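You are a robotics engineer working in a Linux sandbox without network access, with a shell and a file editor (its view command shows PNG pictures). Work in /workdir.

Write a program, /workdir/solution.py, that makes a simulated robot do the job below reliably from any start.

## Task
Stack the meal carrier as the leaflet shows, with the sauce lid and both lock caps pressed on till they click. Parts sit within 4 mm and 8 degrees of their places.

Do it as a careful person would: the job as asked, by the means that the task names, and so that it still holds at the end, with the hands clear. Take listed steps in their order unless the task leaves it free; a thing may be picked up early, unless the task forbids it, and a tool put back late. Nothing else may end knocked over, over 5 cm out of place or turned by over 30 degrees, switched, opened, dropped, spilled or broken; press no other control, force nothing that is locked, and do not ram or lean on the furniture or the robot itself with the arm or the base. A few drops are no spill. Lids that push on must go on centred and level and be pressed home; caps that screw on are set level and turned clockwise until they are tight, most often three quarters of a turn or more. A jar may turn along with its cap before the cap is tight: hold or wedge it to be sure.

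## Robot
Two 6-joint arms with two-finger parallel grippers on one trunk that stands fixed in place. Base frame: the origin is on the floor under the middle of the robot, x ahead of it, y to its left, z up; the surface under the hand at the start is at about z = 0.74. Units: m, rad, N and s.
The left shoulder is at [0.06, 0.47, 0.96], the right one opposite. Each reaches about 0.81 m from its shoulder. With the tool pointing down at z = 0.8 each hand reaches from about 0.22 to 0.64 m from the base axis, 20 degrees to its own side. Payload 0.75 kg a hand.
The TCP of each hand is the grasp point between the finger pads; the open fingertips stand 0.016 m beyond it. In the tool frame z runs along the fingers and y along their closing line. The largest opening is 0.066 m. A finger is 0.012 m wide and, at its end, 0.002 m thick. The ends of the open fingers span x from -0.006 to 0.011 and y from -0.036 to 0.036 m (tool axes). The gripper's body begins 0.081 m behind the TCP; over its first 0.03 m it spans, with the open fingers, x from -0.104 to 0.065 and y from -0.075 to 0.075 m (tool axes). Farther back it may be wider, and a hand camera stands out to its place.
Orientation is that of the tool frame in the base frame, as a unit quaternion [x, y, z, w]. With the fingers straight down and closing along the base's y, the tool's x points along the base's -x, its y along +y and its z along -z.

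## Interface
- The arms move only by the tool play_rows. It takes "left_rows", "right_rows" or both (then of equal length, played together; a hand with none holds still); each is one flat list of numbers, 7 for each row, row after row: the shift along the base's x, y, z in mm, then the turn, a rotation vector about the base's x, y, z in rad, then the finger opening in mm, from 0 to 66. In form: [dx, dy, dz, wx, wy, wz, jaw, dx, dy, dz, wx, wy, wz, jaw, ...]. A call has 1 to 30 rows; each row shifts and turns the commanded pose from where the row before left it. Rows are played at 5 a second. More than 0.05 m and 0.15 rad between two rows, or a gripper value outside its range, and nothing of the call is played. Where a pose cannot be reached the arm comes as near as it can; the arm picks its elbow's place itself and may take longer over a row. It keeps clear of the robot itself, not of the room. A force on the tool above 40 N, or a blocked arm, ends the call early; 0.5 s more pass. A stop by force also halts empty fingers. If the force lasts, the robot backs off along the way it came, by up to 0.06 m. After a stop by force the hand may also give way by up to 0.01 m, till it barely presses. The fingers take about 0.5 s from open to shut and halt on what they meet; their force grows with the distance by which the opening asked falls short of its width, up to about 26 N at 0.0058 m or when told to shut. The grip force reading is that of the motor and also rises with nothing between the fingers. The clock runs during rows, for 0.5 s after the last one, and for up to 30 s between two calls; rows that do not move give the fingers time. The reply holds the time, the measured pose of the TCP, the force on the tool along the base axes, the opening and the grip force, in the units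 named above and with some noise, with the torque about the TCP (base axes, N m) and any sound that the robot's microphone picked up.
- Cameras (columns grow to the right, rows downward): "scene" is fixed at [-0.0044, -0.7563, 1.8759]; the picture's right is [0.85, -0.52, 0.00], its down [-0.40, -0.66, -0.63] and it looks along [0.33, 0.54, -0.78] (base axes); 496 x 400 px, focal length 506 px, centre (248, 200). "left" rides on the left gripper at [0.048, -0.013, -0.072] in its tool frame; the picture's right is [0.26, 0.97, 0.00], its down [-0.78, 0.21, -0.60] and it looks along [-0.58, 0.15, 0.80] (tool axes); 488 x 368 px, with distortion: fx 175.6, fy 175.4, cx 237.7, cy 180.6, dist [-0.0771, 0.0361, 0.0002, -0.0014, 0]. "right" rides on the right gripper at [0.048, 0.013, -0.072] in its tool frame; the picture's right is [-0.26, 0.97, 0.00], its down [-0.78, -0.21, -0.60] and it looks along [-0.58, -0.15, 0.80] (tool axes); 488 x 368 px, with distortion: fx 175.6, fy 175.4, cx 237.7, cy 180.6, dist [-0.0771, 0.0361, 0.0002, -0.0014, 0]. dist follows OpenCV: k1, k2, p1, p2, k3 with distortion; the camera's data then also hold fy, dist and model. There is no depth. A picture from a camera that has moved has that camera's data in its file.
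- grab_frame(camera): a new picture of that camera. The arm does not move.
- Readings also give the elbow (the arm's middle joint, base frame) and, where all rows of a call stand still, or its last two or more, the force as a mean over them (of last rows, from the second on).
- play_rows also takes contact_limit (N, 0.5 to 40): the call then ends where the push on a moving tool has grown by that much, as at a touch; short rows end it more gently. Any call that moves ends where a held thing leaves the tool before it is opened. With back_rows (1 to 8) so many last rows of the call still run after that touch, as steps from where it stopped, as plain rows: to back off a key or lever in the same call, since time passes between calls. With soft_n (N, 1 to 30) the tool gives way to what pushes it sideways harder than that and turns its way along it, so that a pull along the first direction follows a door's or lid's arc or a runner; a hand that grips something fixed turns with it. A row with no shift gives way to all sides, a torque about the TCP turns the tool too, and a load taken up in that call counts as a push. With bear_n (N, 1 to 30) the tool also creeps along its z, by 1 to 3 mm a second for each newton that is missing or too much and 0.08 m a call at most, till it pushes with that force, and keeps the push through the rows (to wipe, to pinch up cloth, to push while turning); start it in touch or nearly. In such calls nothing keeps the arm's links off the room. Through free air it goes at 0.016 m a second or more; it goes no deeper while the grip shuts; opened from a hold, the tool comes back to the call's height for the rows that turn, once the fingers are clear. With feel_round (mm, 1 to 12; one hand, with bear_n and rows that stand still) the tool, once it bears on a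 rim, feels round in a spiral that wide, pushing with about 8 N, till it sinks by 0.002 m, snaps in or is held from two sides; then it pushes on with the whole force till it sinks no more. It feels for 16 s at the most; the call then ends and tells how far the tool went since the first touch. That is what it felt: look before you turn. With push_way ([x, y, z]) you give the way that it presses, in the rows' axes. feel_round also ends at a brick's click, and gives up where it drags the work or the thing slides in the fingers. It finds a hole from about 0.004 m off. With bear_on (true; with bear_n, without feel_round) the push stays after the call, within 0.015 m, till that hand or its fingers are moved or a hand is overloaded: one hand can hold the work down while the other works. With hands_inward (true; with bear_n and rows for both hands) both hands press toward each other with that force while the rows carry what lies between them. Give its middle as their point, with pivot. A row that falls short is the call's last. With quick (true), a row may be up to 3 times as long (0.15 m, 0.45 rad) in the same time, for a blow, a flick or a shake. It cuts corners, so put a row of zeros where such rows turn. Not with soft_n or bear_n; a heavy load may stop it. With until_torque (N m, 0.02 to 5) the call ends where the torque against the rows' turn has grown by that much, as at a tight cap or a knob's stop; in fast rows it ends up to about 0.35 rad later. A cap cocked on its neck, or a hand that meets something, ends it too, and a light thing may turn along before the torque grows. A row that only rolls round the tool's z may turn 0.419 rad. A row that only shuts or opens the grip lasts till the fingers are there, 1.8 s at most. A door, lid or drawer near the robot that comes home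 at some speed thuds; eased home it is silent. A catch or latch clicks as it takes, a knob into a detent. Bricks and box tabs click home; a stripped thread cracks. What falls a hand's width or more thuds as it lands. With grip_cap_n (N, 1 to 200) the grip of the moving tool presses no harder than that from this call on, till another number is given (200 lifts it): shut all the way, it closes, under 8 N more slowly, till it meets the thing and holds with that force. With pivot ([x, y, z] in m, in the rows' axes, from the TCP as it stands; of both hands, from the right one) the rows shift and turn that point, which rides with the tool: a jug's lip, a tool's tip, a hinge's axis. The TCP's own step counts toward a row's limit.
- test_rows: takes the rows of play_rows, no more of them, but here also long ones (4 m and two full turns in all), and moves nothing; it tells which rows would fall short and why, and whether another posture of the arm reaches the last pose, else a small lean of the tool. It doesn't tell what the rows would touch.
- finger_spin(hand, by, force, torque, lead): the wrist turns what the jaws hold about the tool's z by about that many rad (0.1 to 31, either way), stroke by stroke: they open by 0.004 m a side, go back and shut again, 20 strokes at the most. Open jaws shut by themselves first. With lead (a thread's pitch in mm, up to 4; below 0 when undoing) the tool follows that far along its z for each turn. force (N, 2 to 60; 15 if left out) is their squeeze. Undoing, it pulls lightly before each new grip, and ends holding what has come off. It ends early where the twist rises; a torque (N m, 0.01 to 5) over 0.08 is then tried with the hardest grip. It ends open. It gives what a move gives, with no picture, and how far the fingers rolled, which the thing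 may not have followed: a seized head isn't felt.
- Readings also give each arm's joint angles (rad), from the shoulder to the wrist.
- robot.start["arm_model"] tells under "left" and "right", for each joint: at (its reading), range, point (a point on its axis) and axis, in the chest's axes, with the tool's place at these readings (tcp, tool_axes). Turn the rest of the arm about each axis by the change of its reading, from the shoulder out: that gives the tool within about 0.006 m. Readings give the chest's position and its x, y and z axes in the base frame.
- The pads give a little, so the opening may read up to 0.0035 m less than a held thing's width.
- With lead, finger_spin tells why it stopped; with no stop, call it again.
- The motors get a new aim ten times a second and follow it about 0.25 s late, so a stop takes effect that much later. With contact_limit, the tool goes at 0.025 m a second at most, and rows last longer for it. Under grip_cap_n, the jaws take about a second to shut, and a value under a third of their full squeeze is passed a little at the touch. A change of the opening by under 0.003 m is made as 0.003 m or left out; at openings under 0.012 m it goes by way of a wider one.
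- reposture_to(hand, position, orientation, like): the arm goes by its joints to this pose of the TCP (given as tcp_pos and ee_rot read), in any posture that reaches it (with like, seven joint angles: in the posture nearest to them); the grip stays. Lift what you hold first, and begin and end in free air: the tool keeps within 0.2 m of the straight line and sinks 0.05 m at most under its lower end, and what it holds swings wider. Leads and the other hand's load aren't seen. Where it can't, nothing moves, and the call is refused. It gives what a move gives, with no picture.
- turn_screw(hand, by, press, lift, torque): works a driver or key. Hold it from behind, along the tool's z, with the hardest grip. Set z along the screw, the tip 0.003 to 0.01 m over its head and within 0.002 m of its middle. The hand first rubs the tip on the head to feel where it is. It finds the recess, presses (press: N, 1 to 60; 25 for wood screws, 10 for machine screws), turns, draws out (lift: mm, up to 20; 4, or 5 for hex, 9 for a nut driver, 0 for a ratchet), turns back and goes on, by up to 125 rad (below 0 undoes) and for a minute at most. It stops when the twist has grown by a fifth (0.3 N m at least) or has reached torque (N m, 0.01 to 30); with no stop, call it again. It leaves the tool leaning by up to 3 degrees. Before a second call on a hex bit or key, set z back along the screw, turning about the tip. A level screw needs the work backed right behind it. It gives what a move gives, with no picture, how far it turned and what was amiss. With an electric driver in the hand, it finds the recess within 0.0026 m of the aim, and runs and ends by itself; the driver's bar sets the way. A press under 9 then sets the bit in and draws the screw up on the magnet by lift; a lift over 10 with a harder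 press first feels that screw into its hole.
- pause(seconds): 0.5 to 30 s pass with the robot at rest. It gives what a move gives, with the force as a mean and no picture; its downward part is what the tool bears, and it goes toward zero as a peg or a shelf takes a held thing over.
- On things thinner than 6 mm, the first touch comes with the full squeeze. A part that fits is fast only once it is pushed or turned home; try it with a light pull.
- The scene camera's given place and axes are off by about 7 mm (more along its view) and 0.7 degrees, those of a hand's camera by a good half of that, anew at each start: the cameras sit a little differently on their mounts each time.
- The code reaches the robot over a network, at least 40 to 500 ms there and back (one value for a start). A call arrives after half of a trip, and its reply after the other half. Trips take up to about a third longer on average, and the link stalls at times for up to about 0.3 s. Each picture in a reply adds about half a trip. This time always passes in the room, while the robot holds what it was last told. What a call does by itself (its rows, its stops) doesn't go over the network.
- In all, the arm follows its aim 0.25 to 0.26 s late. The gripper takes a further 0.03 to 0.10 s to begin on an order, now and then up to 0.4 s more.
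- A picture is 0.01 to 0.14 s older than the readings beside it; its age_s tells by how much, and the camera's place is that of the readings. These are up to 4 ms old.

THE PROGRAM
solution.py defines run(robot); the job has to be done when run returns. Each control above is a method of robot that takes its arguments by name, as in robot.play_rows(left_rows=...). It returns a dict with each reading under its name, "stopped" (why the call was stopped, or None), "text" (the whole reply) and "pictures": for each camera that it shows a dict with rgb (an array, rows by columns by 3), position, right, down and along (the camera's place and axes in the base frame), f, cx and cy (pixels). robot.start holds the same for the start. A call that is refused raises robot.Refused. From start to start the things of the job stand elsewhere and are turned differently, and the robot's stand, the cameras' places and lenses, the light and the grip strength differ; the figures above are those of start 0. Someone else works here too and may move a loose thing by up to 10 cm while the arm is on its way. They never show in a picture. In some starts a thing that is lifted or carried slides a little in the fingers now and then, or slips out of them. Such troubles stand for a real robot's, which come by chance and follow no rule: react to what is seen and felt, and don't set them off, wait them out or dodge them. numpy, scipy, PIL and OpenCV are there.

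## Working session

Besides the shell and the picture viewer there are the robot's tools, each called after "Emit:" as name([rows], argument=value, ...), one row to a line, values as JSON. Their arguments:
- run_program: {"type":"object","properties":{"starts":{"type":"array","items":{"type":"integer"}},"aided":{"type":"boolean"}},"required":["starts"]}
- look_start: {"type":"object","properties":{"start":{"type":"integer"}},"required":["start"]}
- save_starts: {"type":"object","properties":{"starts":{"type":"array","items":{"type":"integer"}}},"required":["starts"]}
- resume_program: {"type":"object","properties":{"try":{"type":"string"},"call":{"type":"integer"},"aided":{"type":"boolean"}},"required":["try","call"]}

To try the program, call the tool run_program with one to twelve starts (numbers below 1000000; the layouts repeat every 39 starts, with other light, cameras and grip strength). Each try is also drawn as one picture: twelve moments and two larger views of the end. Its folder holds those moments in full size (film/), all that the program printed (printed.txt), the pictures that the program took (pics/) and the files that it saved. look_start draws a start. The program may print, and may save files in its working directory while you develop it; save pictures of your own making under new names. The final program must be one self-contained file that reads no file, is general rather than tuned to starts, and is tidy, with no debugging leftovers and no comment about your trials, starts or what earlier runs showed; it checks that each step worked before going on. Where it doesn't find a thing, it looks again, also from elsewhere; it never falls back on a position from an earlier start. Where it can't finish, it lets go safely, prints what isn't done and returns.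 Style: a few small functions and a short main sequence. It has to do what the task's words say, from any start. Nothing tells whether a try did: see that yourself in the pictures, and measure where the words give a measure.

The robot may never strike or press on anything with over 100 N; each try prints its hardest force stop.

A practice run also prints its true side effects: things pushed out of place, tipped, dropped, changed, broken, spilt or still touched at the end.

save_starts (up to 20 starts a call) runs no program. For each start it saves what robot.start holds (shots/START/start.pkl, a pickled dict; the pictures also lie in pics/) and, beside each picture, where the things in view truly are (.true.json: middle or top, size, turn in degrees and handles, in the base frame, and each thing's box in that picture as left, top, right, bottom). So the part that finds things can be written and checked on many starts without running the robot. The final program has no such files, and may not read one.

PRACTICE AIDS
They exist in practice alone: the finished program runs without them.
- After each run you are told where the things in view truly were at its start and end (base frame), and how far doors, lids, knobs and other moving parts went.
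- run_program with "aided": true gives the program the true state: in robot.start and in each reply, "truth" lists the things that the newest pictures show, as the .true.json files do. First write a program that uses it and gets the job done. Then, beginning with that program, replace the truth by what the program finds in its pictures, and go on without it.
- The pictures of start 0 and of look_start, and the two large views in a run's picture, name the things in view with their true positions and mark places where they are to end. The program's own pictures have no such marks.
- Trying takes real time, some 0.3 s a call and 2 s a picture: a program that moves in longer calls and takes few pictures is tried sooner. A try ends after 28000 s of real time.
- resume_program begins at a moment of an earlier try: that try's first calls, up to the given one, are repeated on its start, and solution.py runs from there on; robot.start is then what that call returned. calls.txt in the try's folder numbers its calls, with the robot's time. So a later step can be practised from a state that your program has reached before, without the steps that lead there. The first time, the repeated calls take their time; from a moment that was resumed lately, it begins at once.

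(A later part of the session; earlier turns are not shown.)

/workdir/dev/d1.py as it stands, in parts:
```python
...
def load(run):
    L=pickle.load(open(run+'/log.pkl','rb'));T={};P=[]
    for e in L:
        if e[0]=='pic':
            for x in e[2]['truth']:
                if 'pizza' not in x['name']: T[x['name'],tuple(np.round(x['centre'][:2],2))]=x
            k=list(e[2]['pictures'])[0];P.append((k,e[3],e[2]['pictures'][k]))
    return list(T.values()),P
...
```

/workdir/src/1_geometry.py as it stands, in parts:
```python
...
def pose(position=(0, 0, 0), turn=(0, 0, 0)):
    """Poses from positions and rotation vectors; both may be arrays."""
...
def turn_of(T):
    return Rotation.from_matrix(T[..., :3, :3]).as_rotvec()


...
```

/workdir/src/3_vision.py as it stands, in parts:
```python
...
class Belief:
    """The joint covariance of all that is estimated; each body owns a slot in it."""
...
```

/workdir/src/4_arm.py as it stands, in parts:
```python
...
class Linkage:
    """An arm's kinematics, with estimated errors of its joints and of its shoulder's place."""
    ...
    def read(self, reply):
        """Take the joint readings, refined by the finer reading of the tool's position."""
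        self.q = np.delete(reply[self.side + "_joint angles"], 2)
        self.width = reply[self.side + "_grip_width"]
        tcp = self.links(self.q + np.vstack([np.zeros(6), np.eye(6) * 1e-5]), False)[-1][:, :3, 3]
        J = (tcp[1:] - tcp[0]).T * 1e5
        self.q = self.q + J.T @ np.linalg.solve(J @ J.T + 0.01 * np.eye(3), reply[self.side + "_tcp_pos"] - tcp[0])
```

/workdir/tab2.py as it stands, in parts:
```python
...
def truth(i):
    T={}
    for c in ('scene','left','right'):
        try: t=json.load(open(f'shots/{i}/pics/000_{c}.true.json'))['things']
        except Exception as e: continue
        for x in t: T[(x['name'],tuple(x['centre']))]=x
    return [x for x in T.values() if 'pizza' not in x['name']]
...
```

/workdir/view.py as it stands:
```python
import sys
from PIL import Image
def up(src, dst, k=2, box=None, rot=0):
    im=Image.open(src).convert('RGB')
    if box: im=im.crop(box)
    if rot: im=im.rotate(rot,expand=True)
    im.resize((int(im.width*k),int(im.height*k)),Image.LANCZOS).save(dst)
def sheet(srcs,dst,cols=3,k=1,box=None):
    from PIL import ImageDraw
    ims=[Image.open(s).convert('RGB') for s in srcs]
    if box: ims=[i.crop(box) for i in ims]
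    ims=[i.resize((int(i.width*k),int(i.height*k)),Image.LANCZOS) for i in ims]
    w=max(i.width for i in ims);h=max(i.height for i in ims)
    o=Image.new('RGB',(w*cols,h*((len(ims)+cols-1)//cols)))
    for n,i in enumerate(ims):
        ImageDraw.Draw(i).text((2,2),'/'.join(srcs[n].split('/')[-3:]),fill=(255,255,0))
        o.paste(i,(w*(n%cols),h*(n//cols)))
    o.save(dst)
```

```bash
cd /workdir; cat > dev/g2.py <<'E'
from lib import *
import json
def campose(p):
    T=np.eye(4);T[:3,:3]=np.array([p['right'],p['down'],p['along']]).T;T[:3,3]=p['position'];return T
for run in sorted(glob.glob('runs/019_*'))[:3]+['runs/018_start0']:
    L=pickle.load(open(run+'/log.pkl','rb'));b=Belief();A={s:Linkage(b,s) for s in('left','right')};last=None
    for e in L:
        if e[0]=='rows': last=e[2]
        if e[0]=='pic' and last:
            k=list(e[2]['pictures'])[0];p=e[2]['pictures'][k];a=A[k];a.read(last);M=inv(a.pose())@campose(p)
            print(run[-7:],k,(M[:3,3]/MM).round(2),(turn_of(M)/DEG).round(2),p.get('age_s'))
print({k:v for k,v in e[2].items() if k not in('pictures','truth')} if e[0]=='pic' else '', {k:v for k,v in p.items() if k!='rgb'})
S={}
for run in sorted(glob.glob('runs/019_*')):
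    for e in pickle.load(open(run+'/log.pkl','rb')):
        if e[0]=='pic':
            for x in e[2]['truth']:
                if 'pizza' in x['name']: S[int(run.split('start')[1]),x['name']]=x
for k in sorted(S)[:14]: print(k,{a:b for a,b in S[k].items() if a not in('name','box')})
E
python dev/g2.py | awk 'NR<=18 || NR>48' | cut -c1-420 | head -70
```

```text
_start0 left [ 46.82 -13.53 -72.75] [-31.15 -23.93  72.36] 0.025
_start0 left [ 47.57 -14.12 -72.12] [-31.22 -23.92  72.36] 0.03
_start0 left [ 47.38 -11.31 -72.52] [-31.16 -24.    72.31] 0.025
_start0 left [ 46.79 -13.44 -72.12] [-31.24 -23.93  72.4 ] 0.032
_start0 left [ 47.37 -13.08 -71.42] [-31.23 -23.92  72.37] 0.033
_start0 left [ 47.33 -11.67 -72.08] [-31.19 -24.05  72.25] 0.033
_start0 left [ 47.28 -14.01 -72.42] [-31.18 -23.95  72.32] 0.041
_start0 left [ 47.58 -14.17 -72.52] [-31.22 -23.97  72.36] 0.021
_start0 right [ 47.84  12.76 -72.34] [-25.64 -33.41 100.73] 0.018
_start0 right [ 48.19  12.87 -72.  ] [-25.73 -33.38 100.72] 0.042
_start0 right [ 48.48  12.45 -71.89] [-25.72 -33.25 100.82] 0.028
_start0 right [ 47.86  12.78 -71.6 ] [-25.55 -33.37 100.84] 0.039
_start0 right [ 48.67  12.86 -72.05] [-25.8  -33.31 100.72] 0.024
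_start0 right [ 48.57  12.67 -72.18] [-25.72 -33.33 100.78] 0.029
_start0 right [ 48.2   12.54 -71.81] [-25.61 -33.4  100.76] 0.021
_start0 right [ 48.19  12.89 -71.89] [-25.58 -33.42 100.74] 0.037
_start1 left [ 48.13 -11.52 -72.44] [-31.2  -23.91  72.36] 0.031
_start1 left [ 47.82 -11.6  -72.58] [-31.3  -24.06  72.32] 0.036
_start0 left [ 48.41 -13.88 -71.72] [-31.16 -24.    72.36] 0.021
_start0 right [ 48.34  12.82 -72.02] [-25.73 -33.35 100.76] 0.021
_start0 left [ 48.6  -13.92 -71.18] [-31.13 -24.03  72.37] 0.043
_start0 right [ 48.66  12.72 -72.  ] [-25.77 -33.3  100.79] 0.031
_start0 left [ 48.65 -13.91 -71.31] [-31.13 -24.03  72.35] 0.03
_start0 left [ 48.55 -13.91 -71.29] [-31.13 -24.03  72.34] 0.027
_start0 left [ 48.5  -14.03 -71.3 ] [-31.13 -24.08  72.32] 0.043
_start0 left [ 48.59 -14.02 -71.32] [-31.12 -24.08  72.33] 0.033
_start0 left [ 48.73 -13.93 -71.65] [-31.12 -24.07  72.3 ] 0.018
_start0 left [ 48.64 -13.93 -71.64] [-31.12 -24.07  72.3 ] 0.015
_start0 left [ 48.64 -13.93 -71.64] [-31.12 -24.08  72.29] 0.014
_start0 left [ 48.72 -13.93 -71.65] [-31.12 -24.07  72.3 ] 0.041
_start0 left [ 48.72 -13.93 -71.65] [-31.12 -24.07  72.29] 0.015
_start0 left [ 48.62 -13.92 -71.64] [-31.12 -24.07  72.29] 0.046
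_start0 left [ 48.64 -13.97 -71.72] [-31.11 -23.98  72.29] 0.023
_start0 left [ 48.64 -13.97 -71.72] [-31.11 -23.98  72.28] 0.026
_start0 right [ 48.56  12.84 -72.21] [-25.67 -33.36 100.81] 0.048
_start0 left [ 48.64 -13.97 -71.72] [-31.11 -23.98  72.28] 0.036
_start0 right [ 48.43  12.25 -72.11] [-25.68 -33.38 100.79] 0.034
_start0 left [ 48.62 -13.9  -71.63] [-31.13 -23.95  72.28] 0.019
_start0 right [ 48.56  12.84 -72.58] [-25.72 -33.36 100.91] 0.02
_start0 left [ 48.62 -13.9  -71.63] [-31.13 -23.95  72.28] 0.016
_start0 left [ 48.71 -13.89 -71.65] [-31.12 -23.95  72.29] 0.026
_start0 left [ 48.71 -13.89 -71.65] [-31.12 -23.95  72.28] 0.02
_start0 left [ 48.71 -13.89 -71.65] [-31.12 -23.95  72.28] 0.02
_start0 left [ 48.71 -13.89 -71.65] [-31.12 -23.95  72.28] 0.044
_start0 left [ 48.71 -13.89 -71.65] [-31.12 -23.95  72.28] 0.031
_start0 right [ 48.46  12.67 -72.38] [-25.68 -33.31 100.8 ] 0.032
_start0 left [ 48.71 -13.89 -71.65] [-31.12 -23.95  72.28] 0.029
{'stopped': None, 'text': 'taken', 'taken': ''} {'position': array([0.375 , 0.1642, 1.0144]), 'right': array([-0.9655, -0.0674,  0.2513]), 'down': array([-0.228 ,  0.6849, -0.692 ]), 'along': array([-0.1255, -0.7256, -0.6767]), 'f': 175.6, 'cx': 237.7, 'cy': 180.6, 'fy': 175.4, 'dist': array([-0.0771,  0.0361,  0.0002, -0.0014,  0.    ]), 'model': 'radial', 'age_s': 0.029}
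(0, 'white pizza box left lid wing') {'centre': [0.304, -0.722, 0.741], 'handles': [[0.291, -0.711, 0.741]], 'moves': 'turns', 'axis': [0.0, 1.0, 0.0], 'pivot': [0.323, -0.725, 0.741], 'now': 0.0, 'shut_open': [90.0, 0.0]}
(0, 'white pizza box lid flap') {'centre': [0.4, -0.625, 0.741], 'handles': [[0.4, -0.612, 0.741]], 'moves': 'turns', 'axis': [1.0, 0.0, 0.0], 'pivot': [0.4, -0.644, 0.741], 'now': 0.0, 'shut_open': [90.0, 0.0]}
(0, 'white pizza box right lid wing') {'centre': [0.496, -0.722, 0.741], 'handles': [[0.509, -0.711, 0.741]], 'moves': 'turns', 'axis': [0.0, -1.0, 0.0], 'pivot': [0.477, -0.725, 0.741], 'now': 0.0, 'shut_open': [90.0, 0.0]}
(1, 'white pizza box left lid wing') {'centre': [0.354, -0.722, 0.741], 'handles': [[0.341, -0.711, 0.741]], 'moves': 'turns', 'axis': [0.0, 1.0, 0.0], 'pivot': [0.373, -0.725, 0.741], 'now': 0.0, 'shut_open': [90.0, 0.0]}
(1, 'white pizza box lid') {'centre': [0.45, -0.726, 0.741], 'moves': 'turns', 'axis': [1.0, 0.0, 0.0], 'pivot': [0.45, -0.807, 0.741], 'now': 0.0, 'shut_open': [90.0, 0.0]}
(1, 'white pizza box lid flap') {'centre': [0.45, -0.625, 0.741], 'handles': [[0.45, -0.612, 0.741]], 'moves': 'turns', 'axis': [1.0, 0.0, 0.0], 'pivot': [0.45, -0.644, 0.741], 'now': 0.0, 'shut_open': [90.0, 0.0]}
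(1, 'white pizza box right lid wing') {'centre': [0.545, -0.722, 0.741], 'handles': [[0.559, -0.711, 0.741]], 'moves': 'turns', 'axis': [0.0, -1.0, 0.0], 'pivot': [0.527, -0.725, 0.741], 'now': 0.0, 'shut_open': [90.0, 0.0]}
(3, 'white pizza box left lid wing') {'centre': [0.304, -0.622, 0.741], 'handles': [[0.291, -0.611, 0.741]], 'moves': 'turns', 'axis': [0.0, 1.0, 0.0], 'pivot': [0.323, -0.625, 0.741], 'now': 0.0, 'shut_open': [90.0, 0.0]}
(3, 'white pizza box lid') {'centre': [0.4, -0.626, 0.741], 'moves': 'turns', 'axis': [1.0, 0.0, 0.0], 'pivot': [0.4, -0.707, 0.741], 'now': 0.0, 'shut_open': [90.0, 0.0]}
(3, 'white pizza box lid flap') {'centre': [0.4, -0.525, 0.741], 'handles': [[0.4, -0.512, 0.741]], 'moves': 'turns', 'axis': [1.0, 0.0, 0.0], 'pivot': [0.4, -0.544, 0.741], 'now': 0.0, 'shut_open': [90.0, 0.0]}
(3, 'white pizza box right lid wing') {'centre': [0.495, -0.622, 0.741], 'handles': [[0.509, -0.611, 0.741]], 'moves': 'turns', 'axis': [0.0, -1.0, 0.0], 'pivot': [0.477, -0.625, 0.741], 'now': 0.0, 'shut_open': [90.0, 0.0]}
(5, 'white pizza box lid flap') {'centre': [0.4, -0.725, 0.741], 'handles': [[0.4, -0.712, 0.741]], 'moves': 'turns', 'axis': [1.0, 0.0, 0.0], 'pivot': [0.4, -0.744, 0.741], 'now': 0.0, 'shut_open': [90.0, 0.0]}
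(5, 'white pizza box right lid wing') {'centre': [0.495, -0.822, 0.741], 'handles': [[0.509, -0.811, 0.741]], 'moves': 'turns', 'axis': [0.0, -1.0, 0.0], 'pivot': [0.477, -0.825, 0.741], 'now': 0.0, 'shut_open': [90.0, 0.0]}
(7, 'white pizza box lid flap') {'centre': [0.45, -0.725, 0.741], 'handles': [[0.45, -0.712, 0.741]], 'moves': 'turns', 'axis': [1.0, 0.0, 0.0], 'pivot': [0.45, -0.744, 0.741], 'now': 0.0, 'shut_open': [90.0, 0.0]}
```

```bash
cd /workdir; cat > dev/g2.py <<'E'
from lib import *
import json
def campose(p):
    T=np.eye(4);T[:3,:3]=np.array([p['right'],p['down'],p['along']]).T;T[:3,3]=p['position'];return T
for i in (0,1,3,11):
    d=pickle.load(open(f'shots/{i}/start.pkl','rb'));print(i,d['chest position'])
    for k in('left','right'):
        C=campose(d['pictures'][k]);b=Belief();a=Linkage(b,k);a.read(d);M=inv(a.pose())@C
        print('  ',k,(M[:3,3]/MM).round(2),(turn_of(M)/DEG).round(2),((a.pose()[:3,3]-d[k+'_tcp_pos'])/MM).round(2),((a.q-np.delete(d[k+'_joint angles'],2))*1e3).round(1))
for run in sorted(glob.glob('runs/019_*'))[:2]:
    L=pickle.load(open(run+'/log.pkl','rb'));b=Belief();A={s:Linkage(b,s) for s in('left','right')};last=None;out=None
    for e in L:
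        if e[0]=='rows':
            if out: print(out,((e[2][k+'_tcp_pos']-last[k+'_tcp_pos'])/MM).round(1) if e[1]!=k else '');out=None
            last=e[2]
        if e[0]=='pic' and last:
            k=list(e[2]['pictures'])[0];p=e[2]['pictures'][k];a=A[k];a.read(last);C=campose(p)
            M=inv(a.pose())@C
            out=(run[-7:],k,(C[:3,:3].T@(last[k+'_tcp_pos']-C[:3,3])/MM).round(2).tolist(),((a.pose()[:3,3]-last[k+'_tcp_pos'])/MM).round(2).tolist(),((a.q-np.delete(last[k+'_joint angles'],2))*1e3).round(1).tolist(),last['chest position'].tolist())
E
python dev/g2.py | cut -c1-220 | head -70
```

```text
0 [0.0002, -0.0001, 0.9597]
   left [ 47.11 -13.74 -72.41] [-31.17 -23.87  72.28] [ 0.03 -0.02 -0.01] [ 0.4 -0.5  0.5  0.2  0.7  0. ]
   right [ 48.07  12.88 -72.03] [-25.58 -33.4  100.79] [ 0.    0.01 -0.01] [-0.2 -0.5 -0.1 -0.1  0.2  0. ]
1 [0.0001, 0.0003, 0.9598]
   left [ 48.33 -11.95 -72.57] [-31.23 -23.99  72.4 ] [ 0.01  0.   -0.02] [ 0.4 -0.8 -0.4  0.2  0.2  0. ]
   right [ 48.84  13.1  -71.63] [-25.8  -33.43 100.85] [ 0.01 -0.01 -0.02] [ 0.  -1.  -0.4  0.   0.3  0. ]
3 [-0.0001, 0.0001, 0.9601]
   left [ 48.17 -13.97 -72.25] [-31.24 -23.9   72.46] [ 0.    0.02 -0.02] [ 0.5 -0.5 -0.7  0.3 -0.2  0. ]
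   right [ 48.41  12.9  -72.02] [-25.68 -33.46 100.79] [0.01 0.01 0.  ] [0.1 0.1 0.3 0.  0.2 0. ]
11 [-0.0001, 0.0, 0.9598]
   left [ 49.4  -12.7  -72.51] [-31.17 -23.98  72.42] [ 0.    0.02 -0.01] [ 0.5 -0.2 -0.5  0.2 -0.3  0. ]
   right [ 48.39  12.94 -71.83] [-25.67 -33.5  100.82] [-0.01 -0.03 -0.01] [ 0.3 -0.4 -0.8  0.1 -0.5  0. ]Traceback (most recent call last):
  File "/workdir/dev/g2.py", line 19, in <module>
    out=(run[-7:],k,(C[:3,:3].T@(last[k+'_tcp_pos']-C[:3,3])/MM).round(2).tolist(),((a.pose()[:3,3]-last[k+'_tcp_pos'])/MM).round(2).tolist(),((a.q-np.delete(last[k+'_joint angles'],2))*1e3).round(1).tolist(),last['chest position'].tolist())
                                                                                                                                                                                                                 ^^^^^^^^^^^^^^^^^^^^^^^^^^^^^
AttributeError: 'list' object has no attribute 'tolist'
```

```bash
cd /workdir; sed -i "s/last\['chest position'\].tolist()/last['chest position']/" dev/g2.py; python dev/g2.py | cut -c1-220 | tail -32; python - <<'E'
import pickle
for i in (0,1): print(pickle.load(open(f'/workdir/shots/{i}/start.pkl','rb'))['arm_model'])
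E
```

```text
('_start0', 'left', [0.99, -4.26, 87.42], [0.01, 0.03, -0.03], [0.7, -0.8, -0.6, 0.6, 0.2, 0.0], [0.0002, -0.0001, 0.9597]) 
('_start0', 'left', [1.32, -3.24, 87.47], [-0.01, -0.0, -0.01], [-0.1, -0.5, -0.6, -0.1, -0.2, 0.0], [0.0002, -0.0001, 0.9597]) 
('_start0', 'left', [-1.2, -4.23, 87.26], [-0.03, 0.01, 0.01], [-0.0, 0.6, -0.3, -0.0, -0.6, 0.0], [0.0002, -0.0001, 0.9597]) 
('_start0', 'left', [0.88, -4.05, 86.89], [0.03, -0.0, -0.0], [0.6, -0.4, 0.2, 0.2, 0.4, 0.0], [0.0002, -0.0001, 0.9597]) 
('_start0', 'left', [0.37, -3.21, 86.59], [0.04, -0.01, -0.02], [0.9, -0.9, 0.0, 0.2, 0.1, 0.0], [0.0002, -0.0001, 0.9597]) 
('_start0', 'left', [-0.89, -4.01, 86.91], [0.02, -0.01, -0.01], [0.6, -0.5, 0.2, 0.2, 0.4, 0.0], [0.0002, -0.0001, 0.9597]) 
('_start0', 'left', [1.37, -3.67, 87.53], [0.01, -0.02, 0.0], [-0.2, -0.1, 0.4, -0.1, 0.4, 0.0], [0.0002, -0.0001, 0.9597]) 
('_start0', 'left', [1.4, -3.52, 87.79], [-0.02, 0.02, -0.0], [0.7, 0.1, -0.5, 0.4, -0.4, 0.0], [0.0002, -0.0001, 0.9597]) 
('_start0', 'right', [-0.04, -3.47, 87.59], [0.01, -0.0, 0.01], [0.1, 0.1, 0.5, 0.0, 0.2, 0.0], [0.0002, -0.0001, 0.9597]) 
('_start0', 'right', [-0.17, -3.0, 87.53], [0.0, -0.0, -0.01], [0.1, -0.5, -0.3, 0.0, -0.0, 0.0], [0.0002, -0.0001, 0.9597]) 
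('_start0', 'right', [0.28, -2.62, 87.56], [0.02, -0.01, -0.0], [0.6, -0.2, 0.3, 0.3, 0.4, 0.0], [0.0002, -0.0001, 0.9597]) 
('_start0', 'right', [0.05, -2.85, 87.0], [0.0, -0.01, -0.01], [0.5, -0.7, -0.6, 0.1, -0.1, 0.0], [0.0002, -0.0001, 0.9597]) 
('_start0', 'right', [-0.19, -2.61, 87.82], [0.02, 0.03, -0.02], [-0.3, -1.2, 0.2, -0.1, 0.5, 0.0], [0.0002, -0.0001, 0.9597]) 
('_start0', 'right', [0.11, -2.76, 87.87], [-0.01, -0.0, -0.02], [-0.1, -0.9, -0.8, 0.1, -0.2, 0.0], [0.0002, -0.0001, 0.9597]) 
('_start0', 'right', [0.29, -2.85, 87.3], [0.02, -0.0, -0.03], [0.6, -1.2, -0.7, 0.2, 0.2, 0.0], [0.0002, -0.0001, 0.9597]) 
('_start0', 'right', [-0.01, -2.84, 87.44], [-0.01, -0.0, -0.02], [0.1, -0.7, -0.8, 0.1, -0.2, 0.0], [0.0002, -0.0001, 0.9597]) 
('_start1', 'left', [-1.3, -3.49, 87.66], [-0.02, -0.03, -0.01], [-0.8, -0.1, -0.6, -0.7, -0.3, 0.0], [0.0001, 0.0003, 0.9598]) 
('_start1', 'left', [-1.13, -4.07, 87.59], [-0.01, 0.02, -0.0], [0.7, 0.1, -0.3, 0.3, -0.2, 0.0], [0.0001, 0.0003, 0.9598]) 
('_start1', 'left', [-0.22, -2.14, 88.93], [-0.04, 0.03, 0.0], [0.8, 0.5, -1.0, 0.4, -1.0, 0.0], [0.0001, 0.0003, 0.9598]) 
('_start1', 'left', [-1.26, -3.49, 87.76], [0.0, 0.03, -0.02], [1.3, -0.8, -0.9, 0.4, -0.4, 0.0], [0.0001, 0.0003, 0.9598]) 
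('_start1', 'left', [-1.19, -3.5, 88.18], [0.02, -0.01, -0.02], [0.2, -1.1, -0.4, -0.0, 0.1, 0.0], [0.0001, 0.0003, 0.9598]) 
('_start1', 'left', [-0.72, -2.65, 88.43], [0.05, -0.03, -0.03], [0.9, -1.9, 0.1, 0.4, 1.0, 0.0], [0.0001, 0.0003, 0.9598]) 
('_start1', 'left', [-0.97, -3.7, 87.63], [0.0, 0.01, 0.01], [0.3, 0.3, 0.1, 0.2, -0.1, 0.0], [0.0001, 0.0003, 0.9598]) 
('_start1', 'left', [-0.98, -3.97, 87.49], [0.0, 0.01, 0.01], [0.2, 0.2, 0.2, 0.1, 0.0, 0.0], [0.0001, 0.0003, 0.9598]) 
('_start1', 'right', [-0.09, -2.16, 87.65], [-0.0, -0.01, -0.02], [0.1, -0.6, -0.8, 0.1, -0.0, 0.0], [0.0001, 0.0003, 0.9598]) 
('_start1', 'right', [-0.07, -2.3, 87.26], [0.03, 0.01, -0.01], [-0.3, -0.8, 0.2, -0.1, 0.5, 0.0], [0.0001, 0.0003, 0.9598]) 
('_start1', 'right', [0.3, -2.15, 87.65], [0.02, -0.01, -0.02], [0.7, -0.7, -0.3, 0.4, 0.2, 0.0], [0.0001, 0.0003, 0.9598]) 
('_start1', 'right', [-0.28, -2.25, 87.71], [-0.01, -0.01, -0.01], [0.4, -0.4, -0.5, 0.1, -0.3, 0.0], [0.0001, 0.0003, 0.9598]) 
('_start1', 'right', [-0.07, -2.04, 88.2], [0.01, -0.0, 0.01], [0.5, 0.4, 0.4, 0.2, 0.0, 0.0], [0.0001, 0.0003, 0.9598]) 
('_start1', 'right', [0.05, -2.35, 87.35], [0.01, -0.0, 0.0], [0.5, -0.0, 0.2, 0.2, 0.2, 0.0], [0.0001, 0.0003, 0.9598]) 
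('_start1', 'right', [-0.08, -1.98, 87.66], [0.0, -0.01, 0.0], [0.5, 0.1, -0.2, 0.2, -0.2, 0.0], [0.0001, 0.0003, 0.9598]) 
('_start1', 'right', [-0.48, -2.04, 87.97], [-0.0, -0.01, 0.01], [0.2, 0.4, 0.3, 0.1, -0.1, 0.0], [0.0001, 0.0003, 0.9598]) 
{'left': {'at': [0.76411, 0.35343, 0.0, 1.40377, 0.00052, 1.4022, 0.75957], 'range': [[-3.05433, 3.05433], [-1.81514, 1.22173], [0.0, 0.0], [0.03491, 3.10669], [-3.05433, 3.05433], [-1.8326, 2.19911], [-3.05433, 3.05433]], 'point': [[0.06, 0.47, -0.048], [0.06, 0.47, 0.0], [0.06, 0.47, 0.0], [0.1753, 0.3595, 0.2609], [0.3172, 0.2236, 0.2238], [0.3882, 0.1556, 0.2053], [0.3868, 0.1568, 0.1006]], 'axis': [[0.0, 0.0, -1.0], [0.6918, 0.7221, 0.0], [0.0, 0.0, 0.0], [0.6918, 0.7221, 0.0], [-0.7096, 0.6799, 0.1852], [0.6918, 0.7221, -0.0005], [0.0131, -0.0119, 0.9998]], 'slides': [False, False, False, False, False, False, False], 'tcp': [0.3856, 0.1579, 0.0056], 'tool_axes': [[-0.9999, 0.0035, 0.0123], [0.0036, 0.9999, 0.0119], [-0.0123, 0.0119, -0.9999]]}, 'right': {'at': [1.04859, 0.19722, 0.0, 1.26414, 0.0007, 1.69663, 1.04458], 'range': [[-3.05433, 3.05433], [-1.81514, 1.22173], [0.0, 0.0], [0.03491, 3.10669], [-3.05433, 3.05433], [-1.8326, 2.19911], [-3.05433, 3.05433]], 'point': [[0.06, -0.47, -0.0481], [0.06, -0.47, 0.0], [0.06, -0.47, 0.0], [0.1185, -0.3684, 0.2825], [0.2176, -0.1961, 0.3043], [0.2672, -0.11, 0.3153], [0.2663, -0.1114, 0.2105]], 'axis': [[0.0, 0.0, 1.0], [-0.8667, 0.4989, 0.0], [0.0, 0.0, 0.0], [-0.8667, 0.4989, 0.0], [0.4959, 0.8615, 0.1092], [-0.8667, 0.4988, 0.0007], [-0.0088, -0.0138, -0.9999]], 'slides': [False, False, False, False, False, False, False], 'tcp': [0.2655, -0.1127, 0.1156], 'tool_axes': [[-1.0, -0.0032, 0.008], [-0.0033, 0.9999, -0.0138], [-0.008, -0.0138, -0.9999]]}}
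{'left': {'at': [0.8957, 0.22846, 0.0, 1.35438, 0.00087, 1.57586, 0.89186], 'range': [[-3.05433, 3.05433], [-1.81514, 1.22173], [0.0, 0.0], [0.03491, 3.10669], [-3.05433, 3.05433], [-1.8326, 2.19911], [-3.05433, 3.05433]], 'point': [[0.06, 0.47, -0.0481], [0.06, 0.47, 0.0], [0.06, 0.47, 0.0], [0.1387, 0.3717, 0.2787], [0.2637, 0.2155, 0.2763], [0.3262, 0.1375, 0.2751], [0.325, 0.1388, 0.1704]], 'axis': [[0.0, 0.0, -1.0], [0.7807, 0.6249, 0.0], [0.0, 0.0, 0.0], [0.7807, 0.6249, 0.0], [-0.6249, 0.7806, 0.012], [0.7807, 0.6249, -0.0009], [0.0113, -0.0128, 0.9999]], 'slides': [False, False, False, False, False, False, False], 'tcp': [0.324, 0.14, 0.0754], 'tool_axes': [[-0.9999, 0.0031, 0.0106], [0.0033, 0.9999, 0.0127], [-0.0105, 0.0128, -0.9999]]}, 'right': {'at': [-0.78365, 0.03595, 0.0, 1.46468, -0.00262, 1.66941, -0.78103], 'range': [[-3.05433, 3.05433], [-1.81514, 1.22173], [0.0, 0.0], [0.03491, 3.10669], [-3.05433, 3.05433], [-1.8326, 2.19911], [-3.05433, 3.05433]], 'point': [[0.06, -0.47, -0.048], [0.06, -0.47, 0.0], [0.06, -0.47, 0.0], [0.1098, -0.5196, 0.2977], [0.2511, -0.6604, 0.3117], [0.3217, -0.7309, 0.3187], [0.3194, -0.729, 0.214]], 'axis': [[0.0, 0.0, 1.0], [0.7059, 0.7083, 0.0], [0.0, 0.0, 0.0], [0.7059, 0.7083, 0.0], [0.7066, -0.7042, 0.0702], [0.706, 0.7082, -0.0027], [-0.022, 0.0182, -0.9996]], 'slides': [False, False, False, False, False, False, False], 'tcp': [0.3174, -0.7272, 0.1191], 'tool_axes': [[-0.9998, 0.0035, 0.0213], [0.0039, 0.9998, 0.0181], [-0.0212, 0.0182, -0.9996]]}}
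```

```bash
cd /workdir; python - <<'E'
import pickle,glob,json
S={};names=set()
for run in sorted(glob.glob('runs/019_*')):
    for e in pickle.load(open(run+'/log.pkl','rb')):
        if e[0]=='pic':
            for x in e[2]['truth']:
                names.add(x['name'])
                if 'leaflet' in x['name'] and 'meal' not in x['name']: S[int(run.split('start')[1]),x['name']]=x
for f in glob.glob('shots/*/pics/*.true.json'):
    for x in json.load(open(f))['things']:
        names.add(x['name'])
        if 'leaflet' in x['name'] and 'meal' not in x['name']: S[int(f.split('/')[1]),x['name']]=x
print(names)
for k in sorted(S): print(k,S[k]['centre'],S[k]['size'],S[k]['yaw'])
from tab2 import truth
import numpy as np
for i in range(39):
    T=truth(i);n=[x['name'] for x in T]
    d=[x for x in T if 'div' in x['name']]
    far=[(x['name'][:9],round(float(np.hypot(x['centre'][0]-.06,abs(x['centre'][1])-.47)),2)) for x in T if 'leaf' not in x['name'] and 'frame' not in x['name'] and 'board' not in x['name'] and np.hypot(x['centre'][0]-.06,abs(x['centre'][1])-.47)>.62]
    print(i,len(T),'leaf' if any('leaf' in a for a in n) else '','board' if 'drying board' in n else '',[(x['centre'][:2],x['yaw']) for x in d],far)
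E
```

```text
{'blue carrier pot', 'carrier handle', 'carrier lid', 'sauce lid', 'drying board', 'lock cap', 'yellow carrier pot', 'pot divider', 'sauce tub', 'white pizza box lid flap', 'white pizza box left lid wing', 'white pizza box right lid wing', 'white pizza box left back ear', 'red carrier pot', 'white pizza box lid', 'white pizza box back wall', 'meal carrier leaflet', 'carrier frame'}
0 14 leaf  [([0.604, -0.316], -60.0)] []
1 12   [([0.627, -0.326], -89.0)] [('carrier l', 0.64), ('lock cap', 0.63)]
2 14  board [([0.523, -0.437], -92.0)] [('sauce tub', 0.65)]
3 14  board [([0.538, -0.201], -86.0)] [('carrier l', 0.63), ('sauce lid', 0.69)]
4 14 leaf board [([0.535, -0.41], -90.0)] [('sauce tub', 0.65)]
5 15 leaf board [([0.535, -0.41], -90.0)] []
6 14  board [([0.664, -0.353], -93.0)] [('carrier l', 0.72)]
7 14  board [([0.585, -0.41], -90.0)] [('lock cap', 0.62)]
8 14  board [([0.535, -0.41], -90.0)] [('lock cap', 0.66)]
9 14  board [([0.535, -0.31], -90.0)] [('sauce tub', 0.62), ('sauce lid', 0.64)]
10 14  board [([0.576, -0.243], -94.0)] [('carrier l', 0.66), ('sauce tub', 0.72), ('sauce lid', 0.69)]
11 13   [([0.585, -0.26], -90.0)] [('lock cap', 0.7), ('lock cap', 0.68)]
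12 14  board [([0.582, -0.313], -85.0)] [('sauce tub', 0.68), ('lock cap', 0.67)]
13 14  board [([0.675, -0.334], -91.0)] [('pot divid', 0.63), ('sauce lid', 0.68)]
14 14  board [([0.535, -0.31], -90.0)] []
15 14  board [([0.581, -0.394], -92.0)] [('yellow ca', 0.66), ('sauce lid', 0.7), ('lock cap', 0.67)]
16 14  board [([0.585, -0.36], -90.0)] [('sauce tub', 0.68)]
17 14  board [([0.585, -0.36], -90.0)] [('sauce tub', 0.68), ('sauce lid', 0.65)]
18 14 leaf  [([0.52, -0.349], -89.0)] [('lock cap', 0.68)]
19 14  board [([0.585, -0.46], -90.0)] [('sauce tub', 0.66)]
20 14  board [([0.639, -0.345], -89.0)] [('lock cap', 0.68)]
21 13   [([0.642, -0.44], -97.0)] []
22 15 leaf board [([0.535, -0.31], -90.0)] [('sauce tub', 0.62)]
23 14  board [([0.585, -0.26], -90.0)] [('carrier l', 0.63), ('sauce lid', 0.68), ('lock cap', 0.63)]
24 15 leaf board [([0.585, -0.26], -90.0)] [('carrier l', 0.65), ('sauce tub', 0.72)]
25 15 leaf board [([0.527, -0.295], -89.0)] [('sauce tub', 0.7), ('carrier h', 0.63), ('sauce lid', 0.7)]
26 14  board [([0.614, -0.444], -89.0)] []
27 13   [([0.703, -0.302], -80.0)] [('carrier l', 0.71), ('pot divid', 0.66), ('lock cap', 0.64)]
28 14  board [([0.573, -0.357], -92.0)] [('sauce tub', 0.72), ('lock cap', 0.64)]
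29 15 leaf board [([0.519, -0.399], -94.0)] [('carrier h', 0.67), ('lock cap', 0.62)]
30 14  board [([0.585, -0.36], -90.0)] [('sauce tub', 0.72), ('sauce lid', 0.65)]
31 15 leaf board [([0.623, -0.398], -90.0)] [('lock cap', 0.72)]
32 14  board [([0.592, -0.372], -90.0)] [('lock cap', 0.63)]
33 14  board [([0.523, -0.228], -91.0)] [('carrier l', 0.64), ('sauce tub', 0.69), ('sauce lid', 0.67), ('lock cap', 0.65)]
34 14  board [([0.535, -0.41], -90.0)] [('lock cap', 0.7)]
35 14  board [([0.585, -0.36], -90.0)] [('yellow ca', 0.62), ('carrier l', 0.62), ('sauce lid', 0.63)]
36 14  board [([0.59, -0.3], -92.0)] [('sauce tub', 0.62), ('lock cap', 0.68)]
37 14  board [([0.585, -0.36], -90.0)] [('sauce tub', 0.69)]
38 14  board [([0.659, -0.44], -115.0)] []
```

```bash
cd /workdir; python - <<'E'
from view import sheet
sheet([f'runs/019_start{s}/pics/{n}_right.png' for s in (3,9,13,23,31,35) for n in ('031',)],'v/a.png',cols=3)
E
```

```text
Traceback (most recent call last):
  File "<stdin>", line 2, in <module>
  File "/workdir/view.py", line 10, in sheet
    ims=[Image.open(s).convert('RGB') for s in srcs]
         ~~~~~~~~~~^^^
FileNotFoundError: [Errno 2] No such file or directory: 'runs/019_start3/pics/031_right.png'
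```

View /workdir/v/a.png

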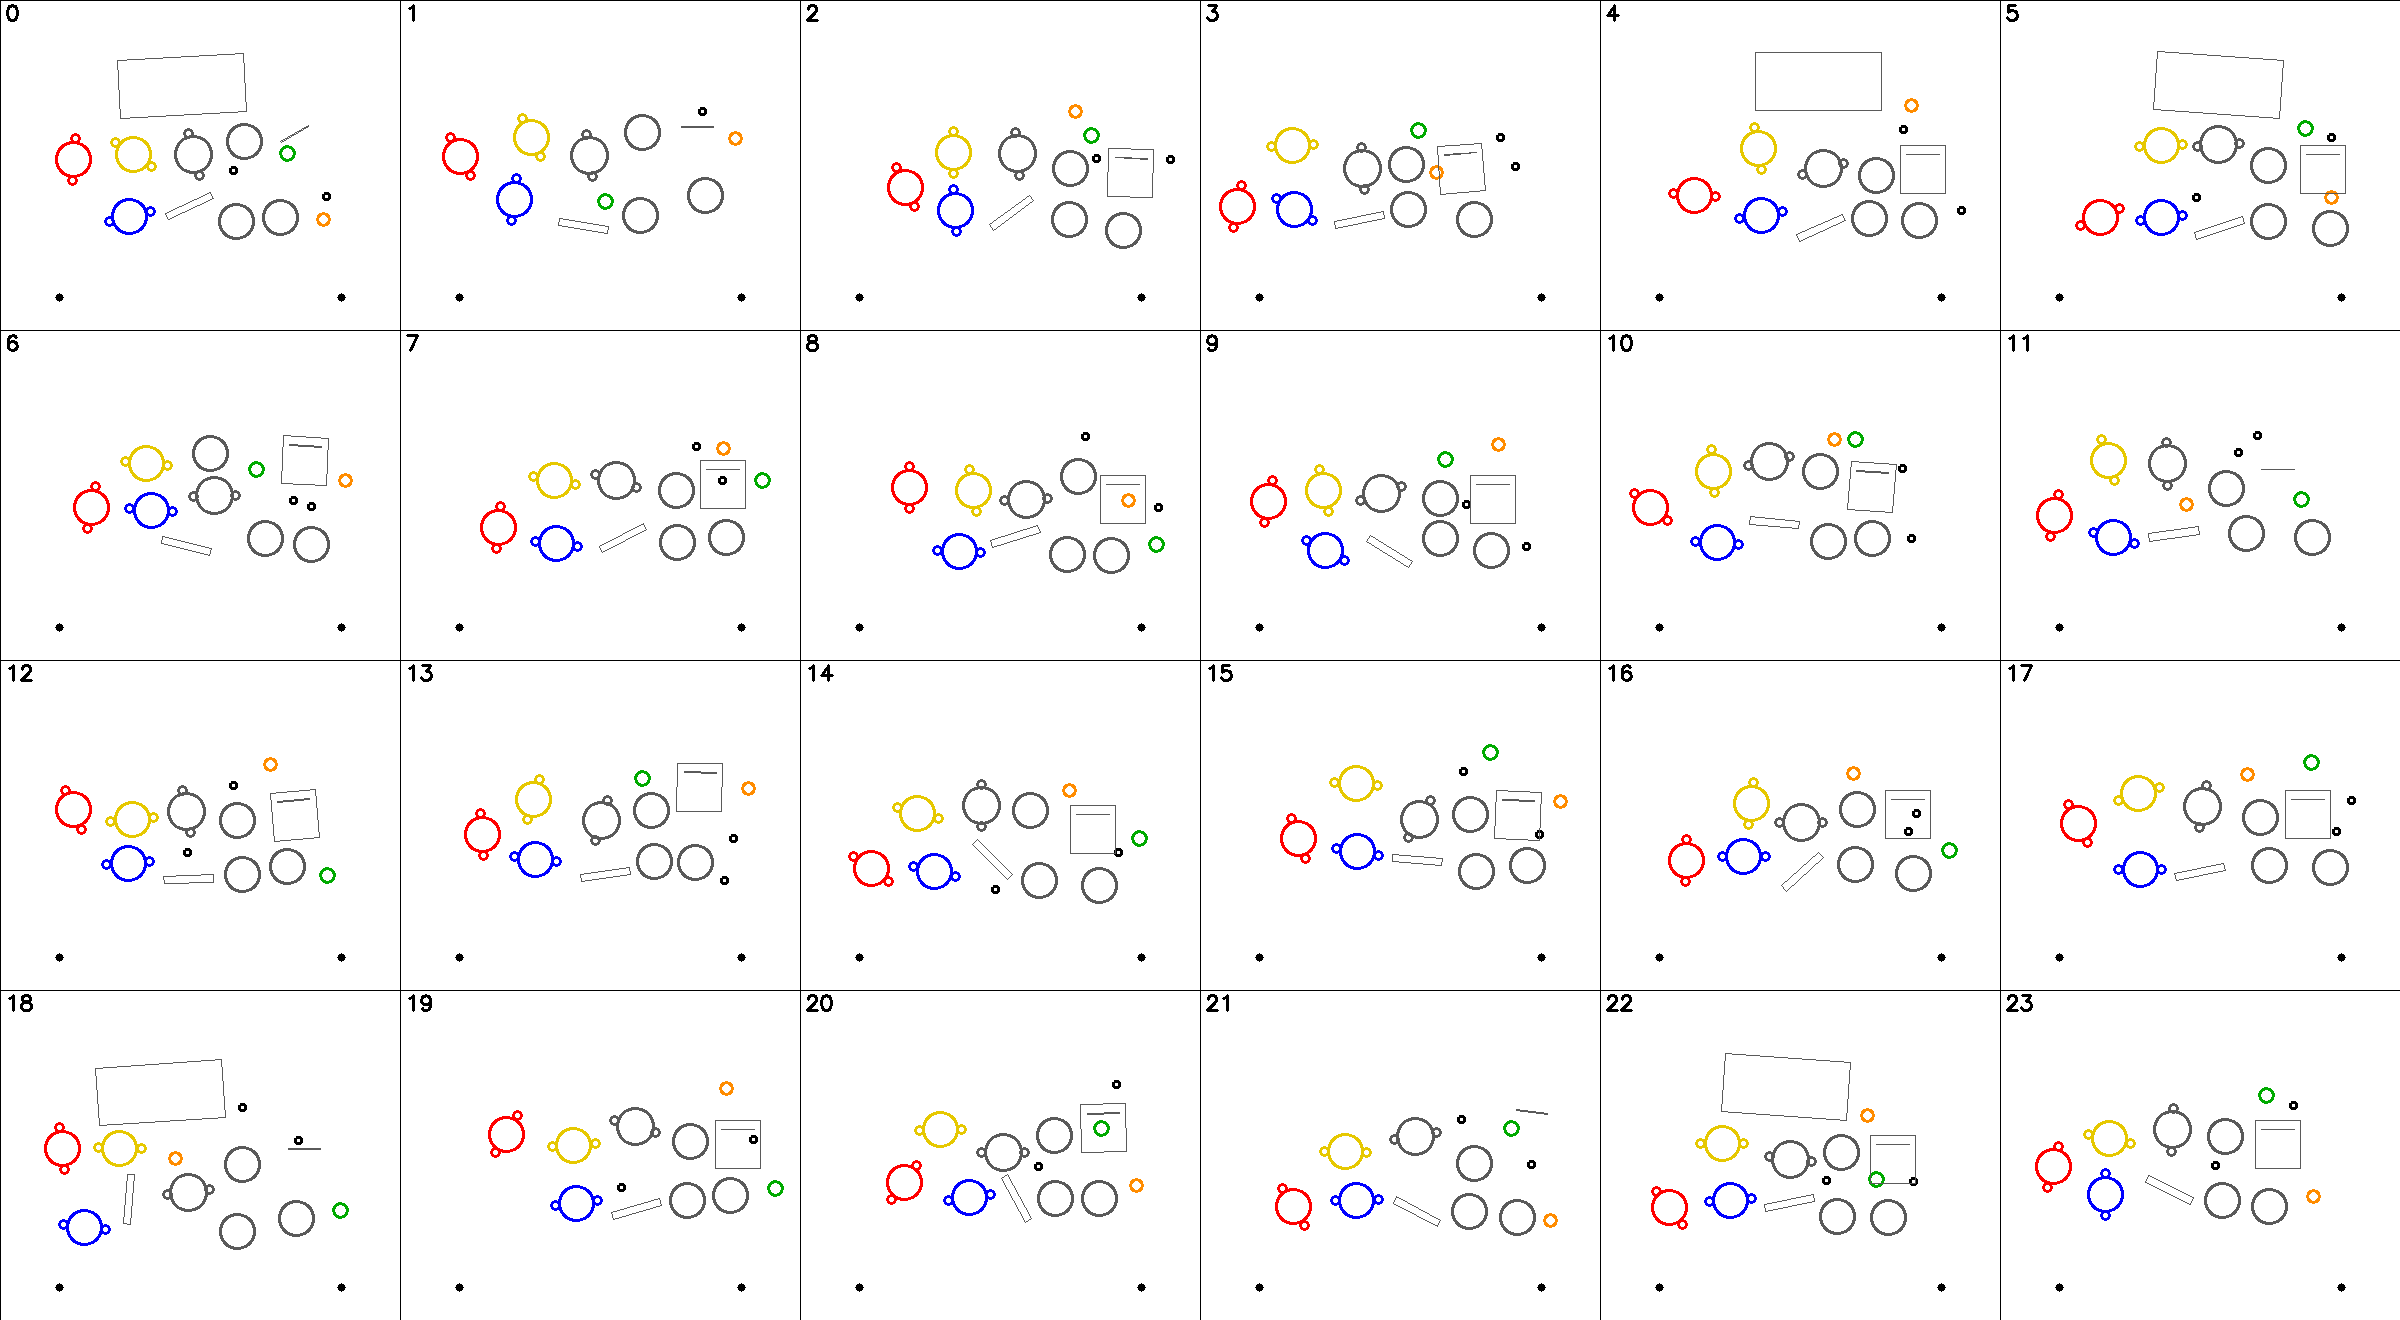

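```bash
cd /workdir; python - <<'E'
from view import sheet
import glob
sheet([sorted(glob.glob(f'runs/019_start{s}/pics/*_right.png'))[2] for s in (3,9,13,23,31,35)],'v/b.png',cols=3)
E
```

```text
(no output)
```

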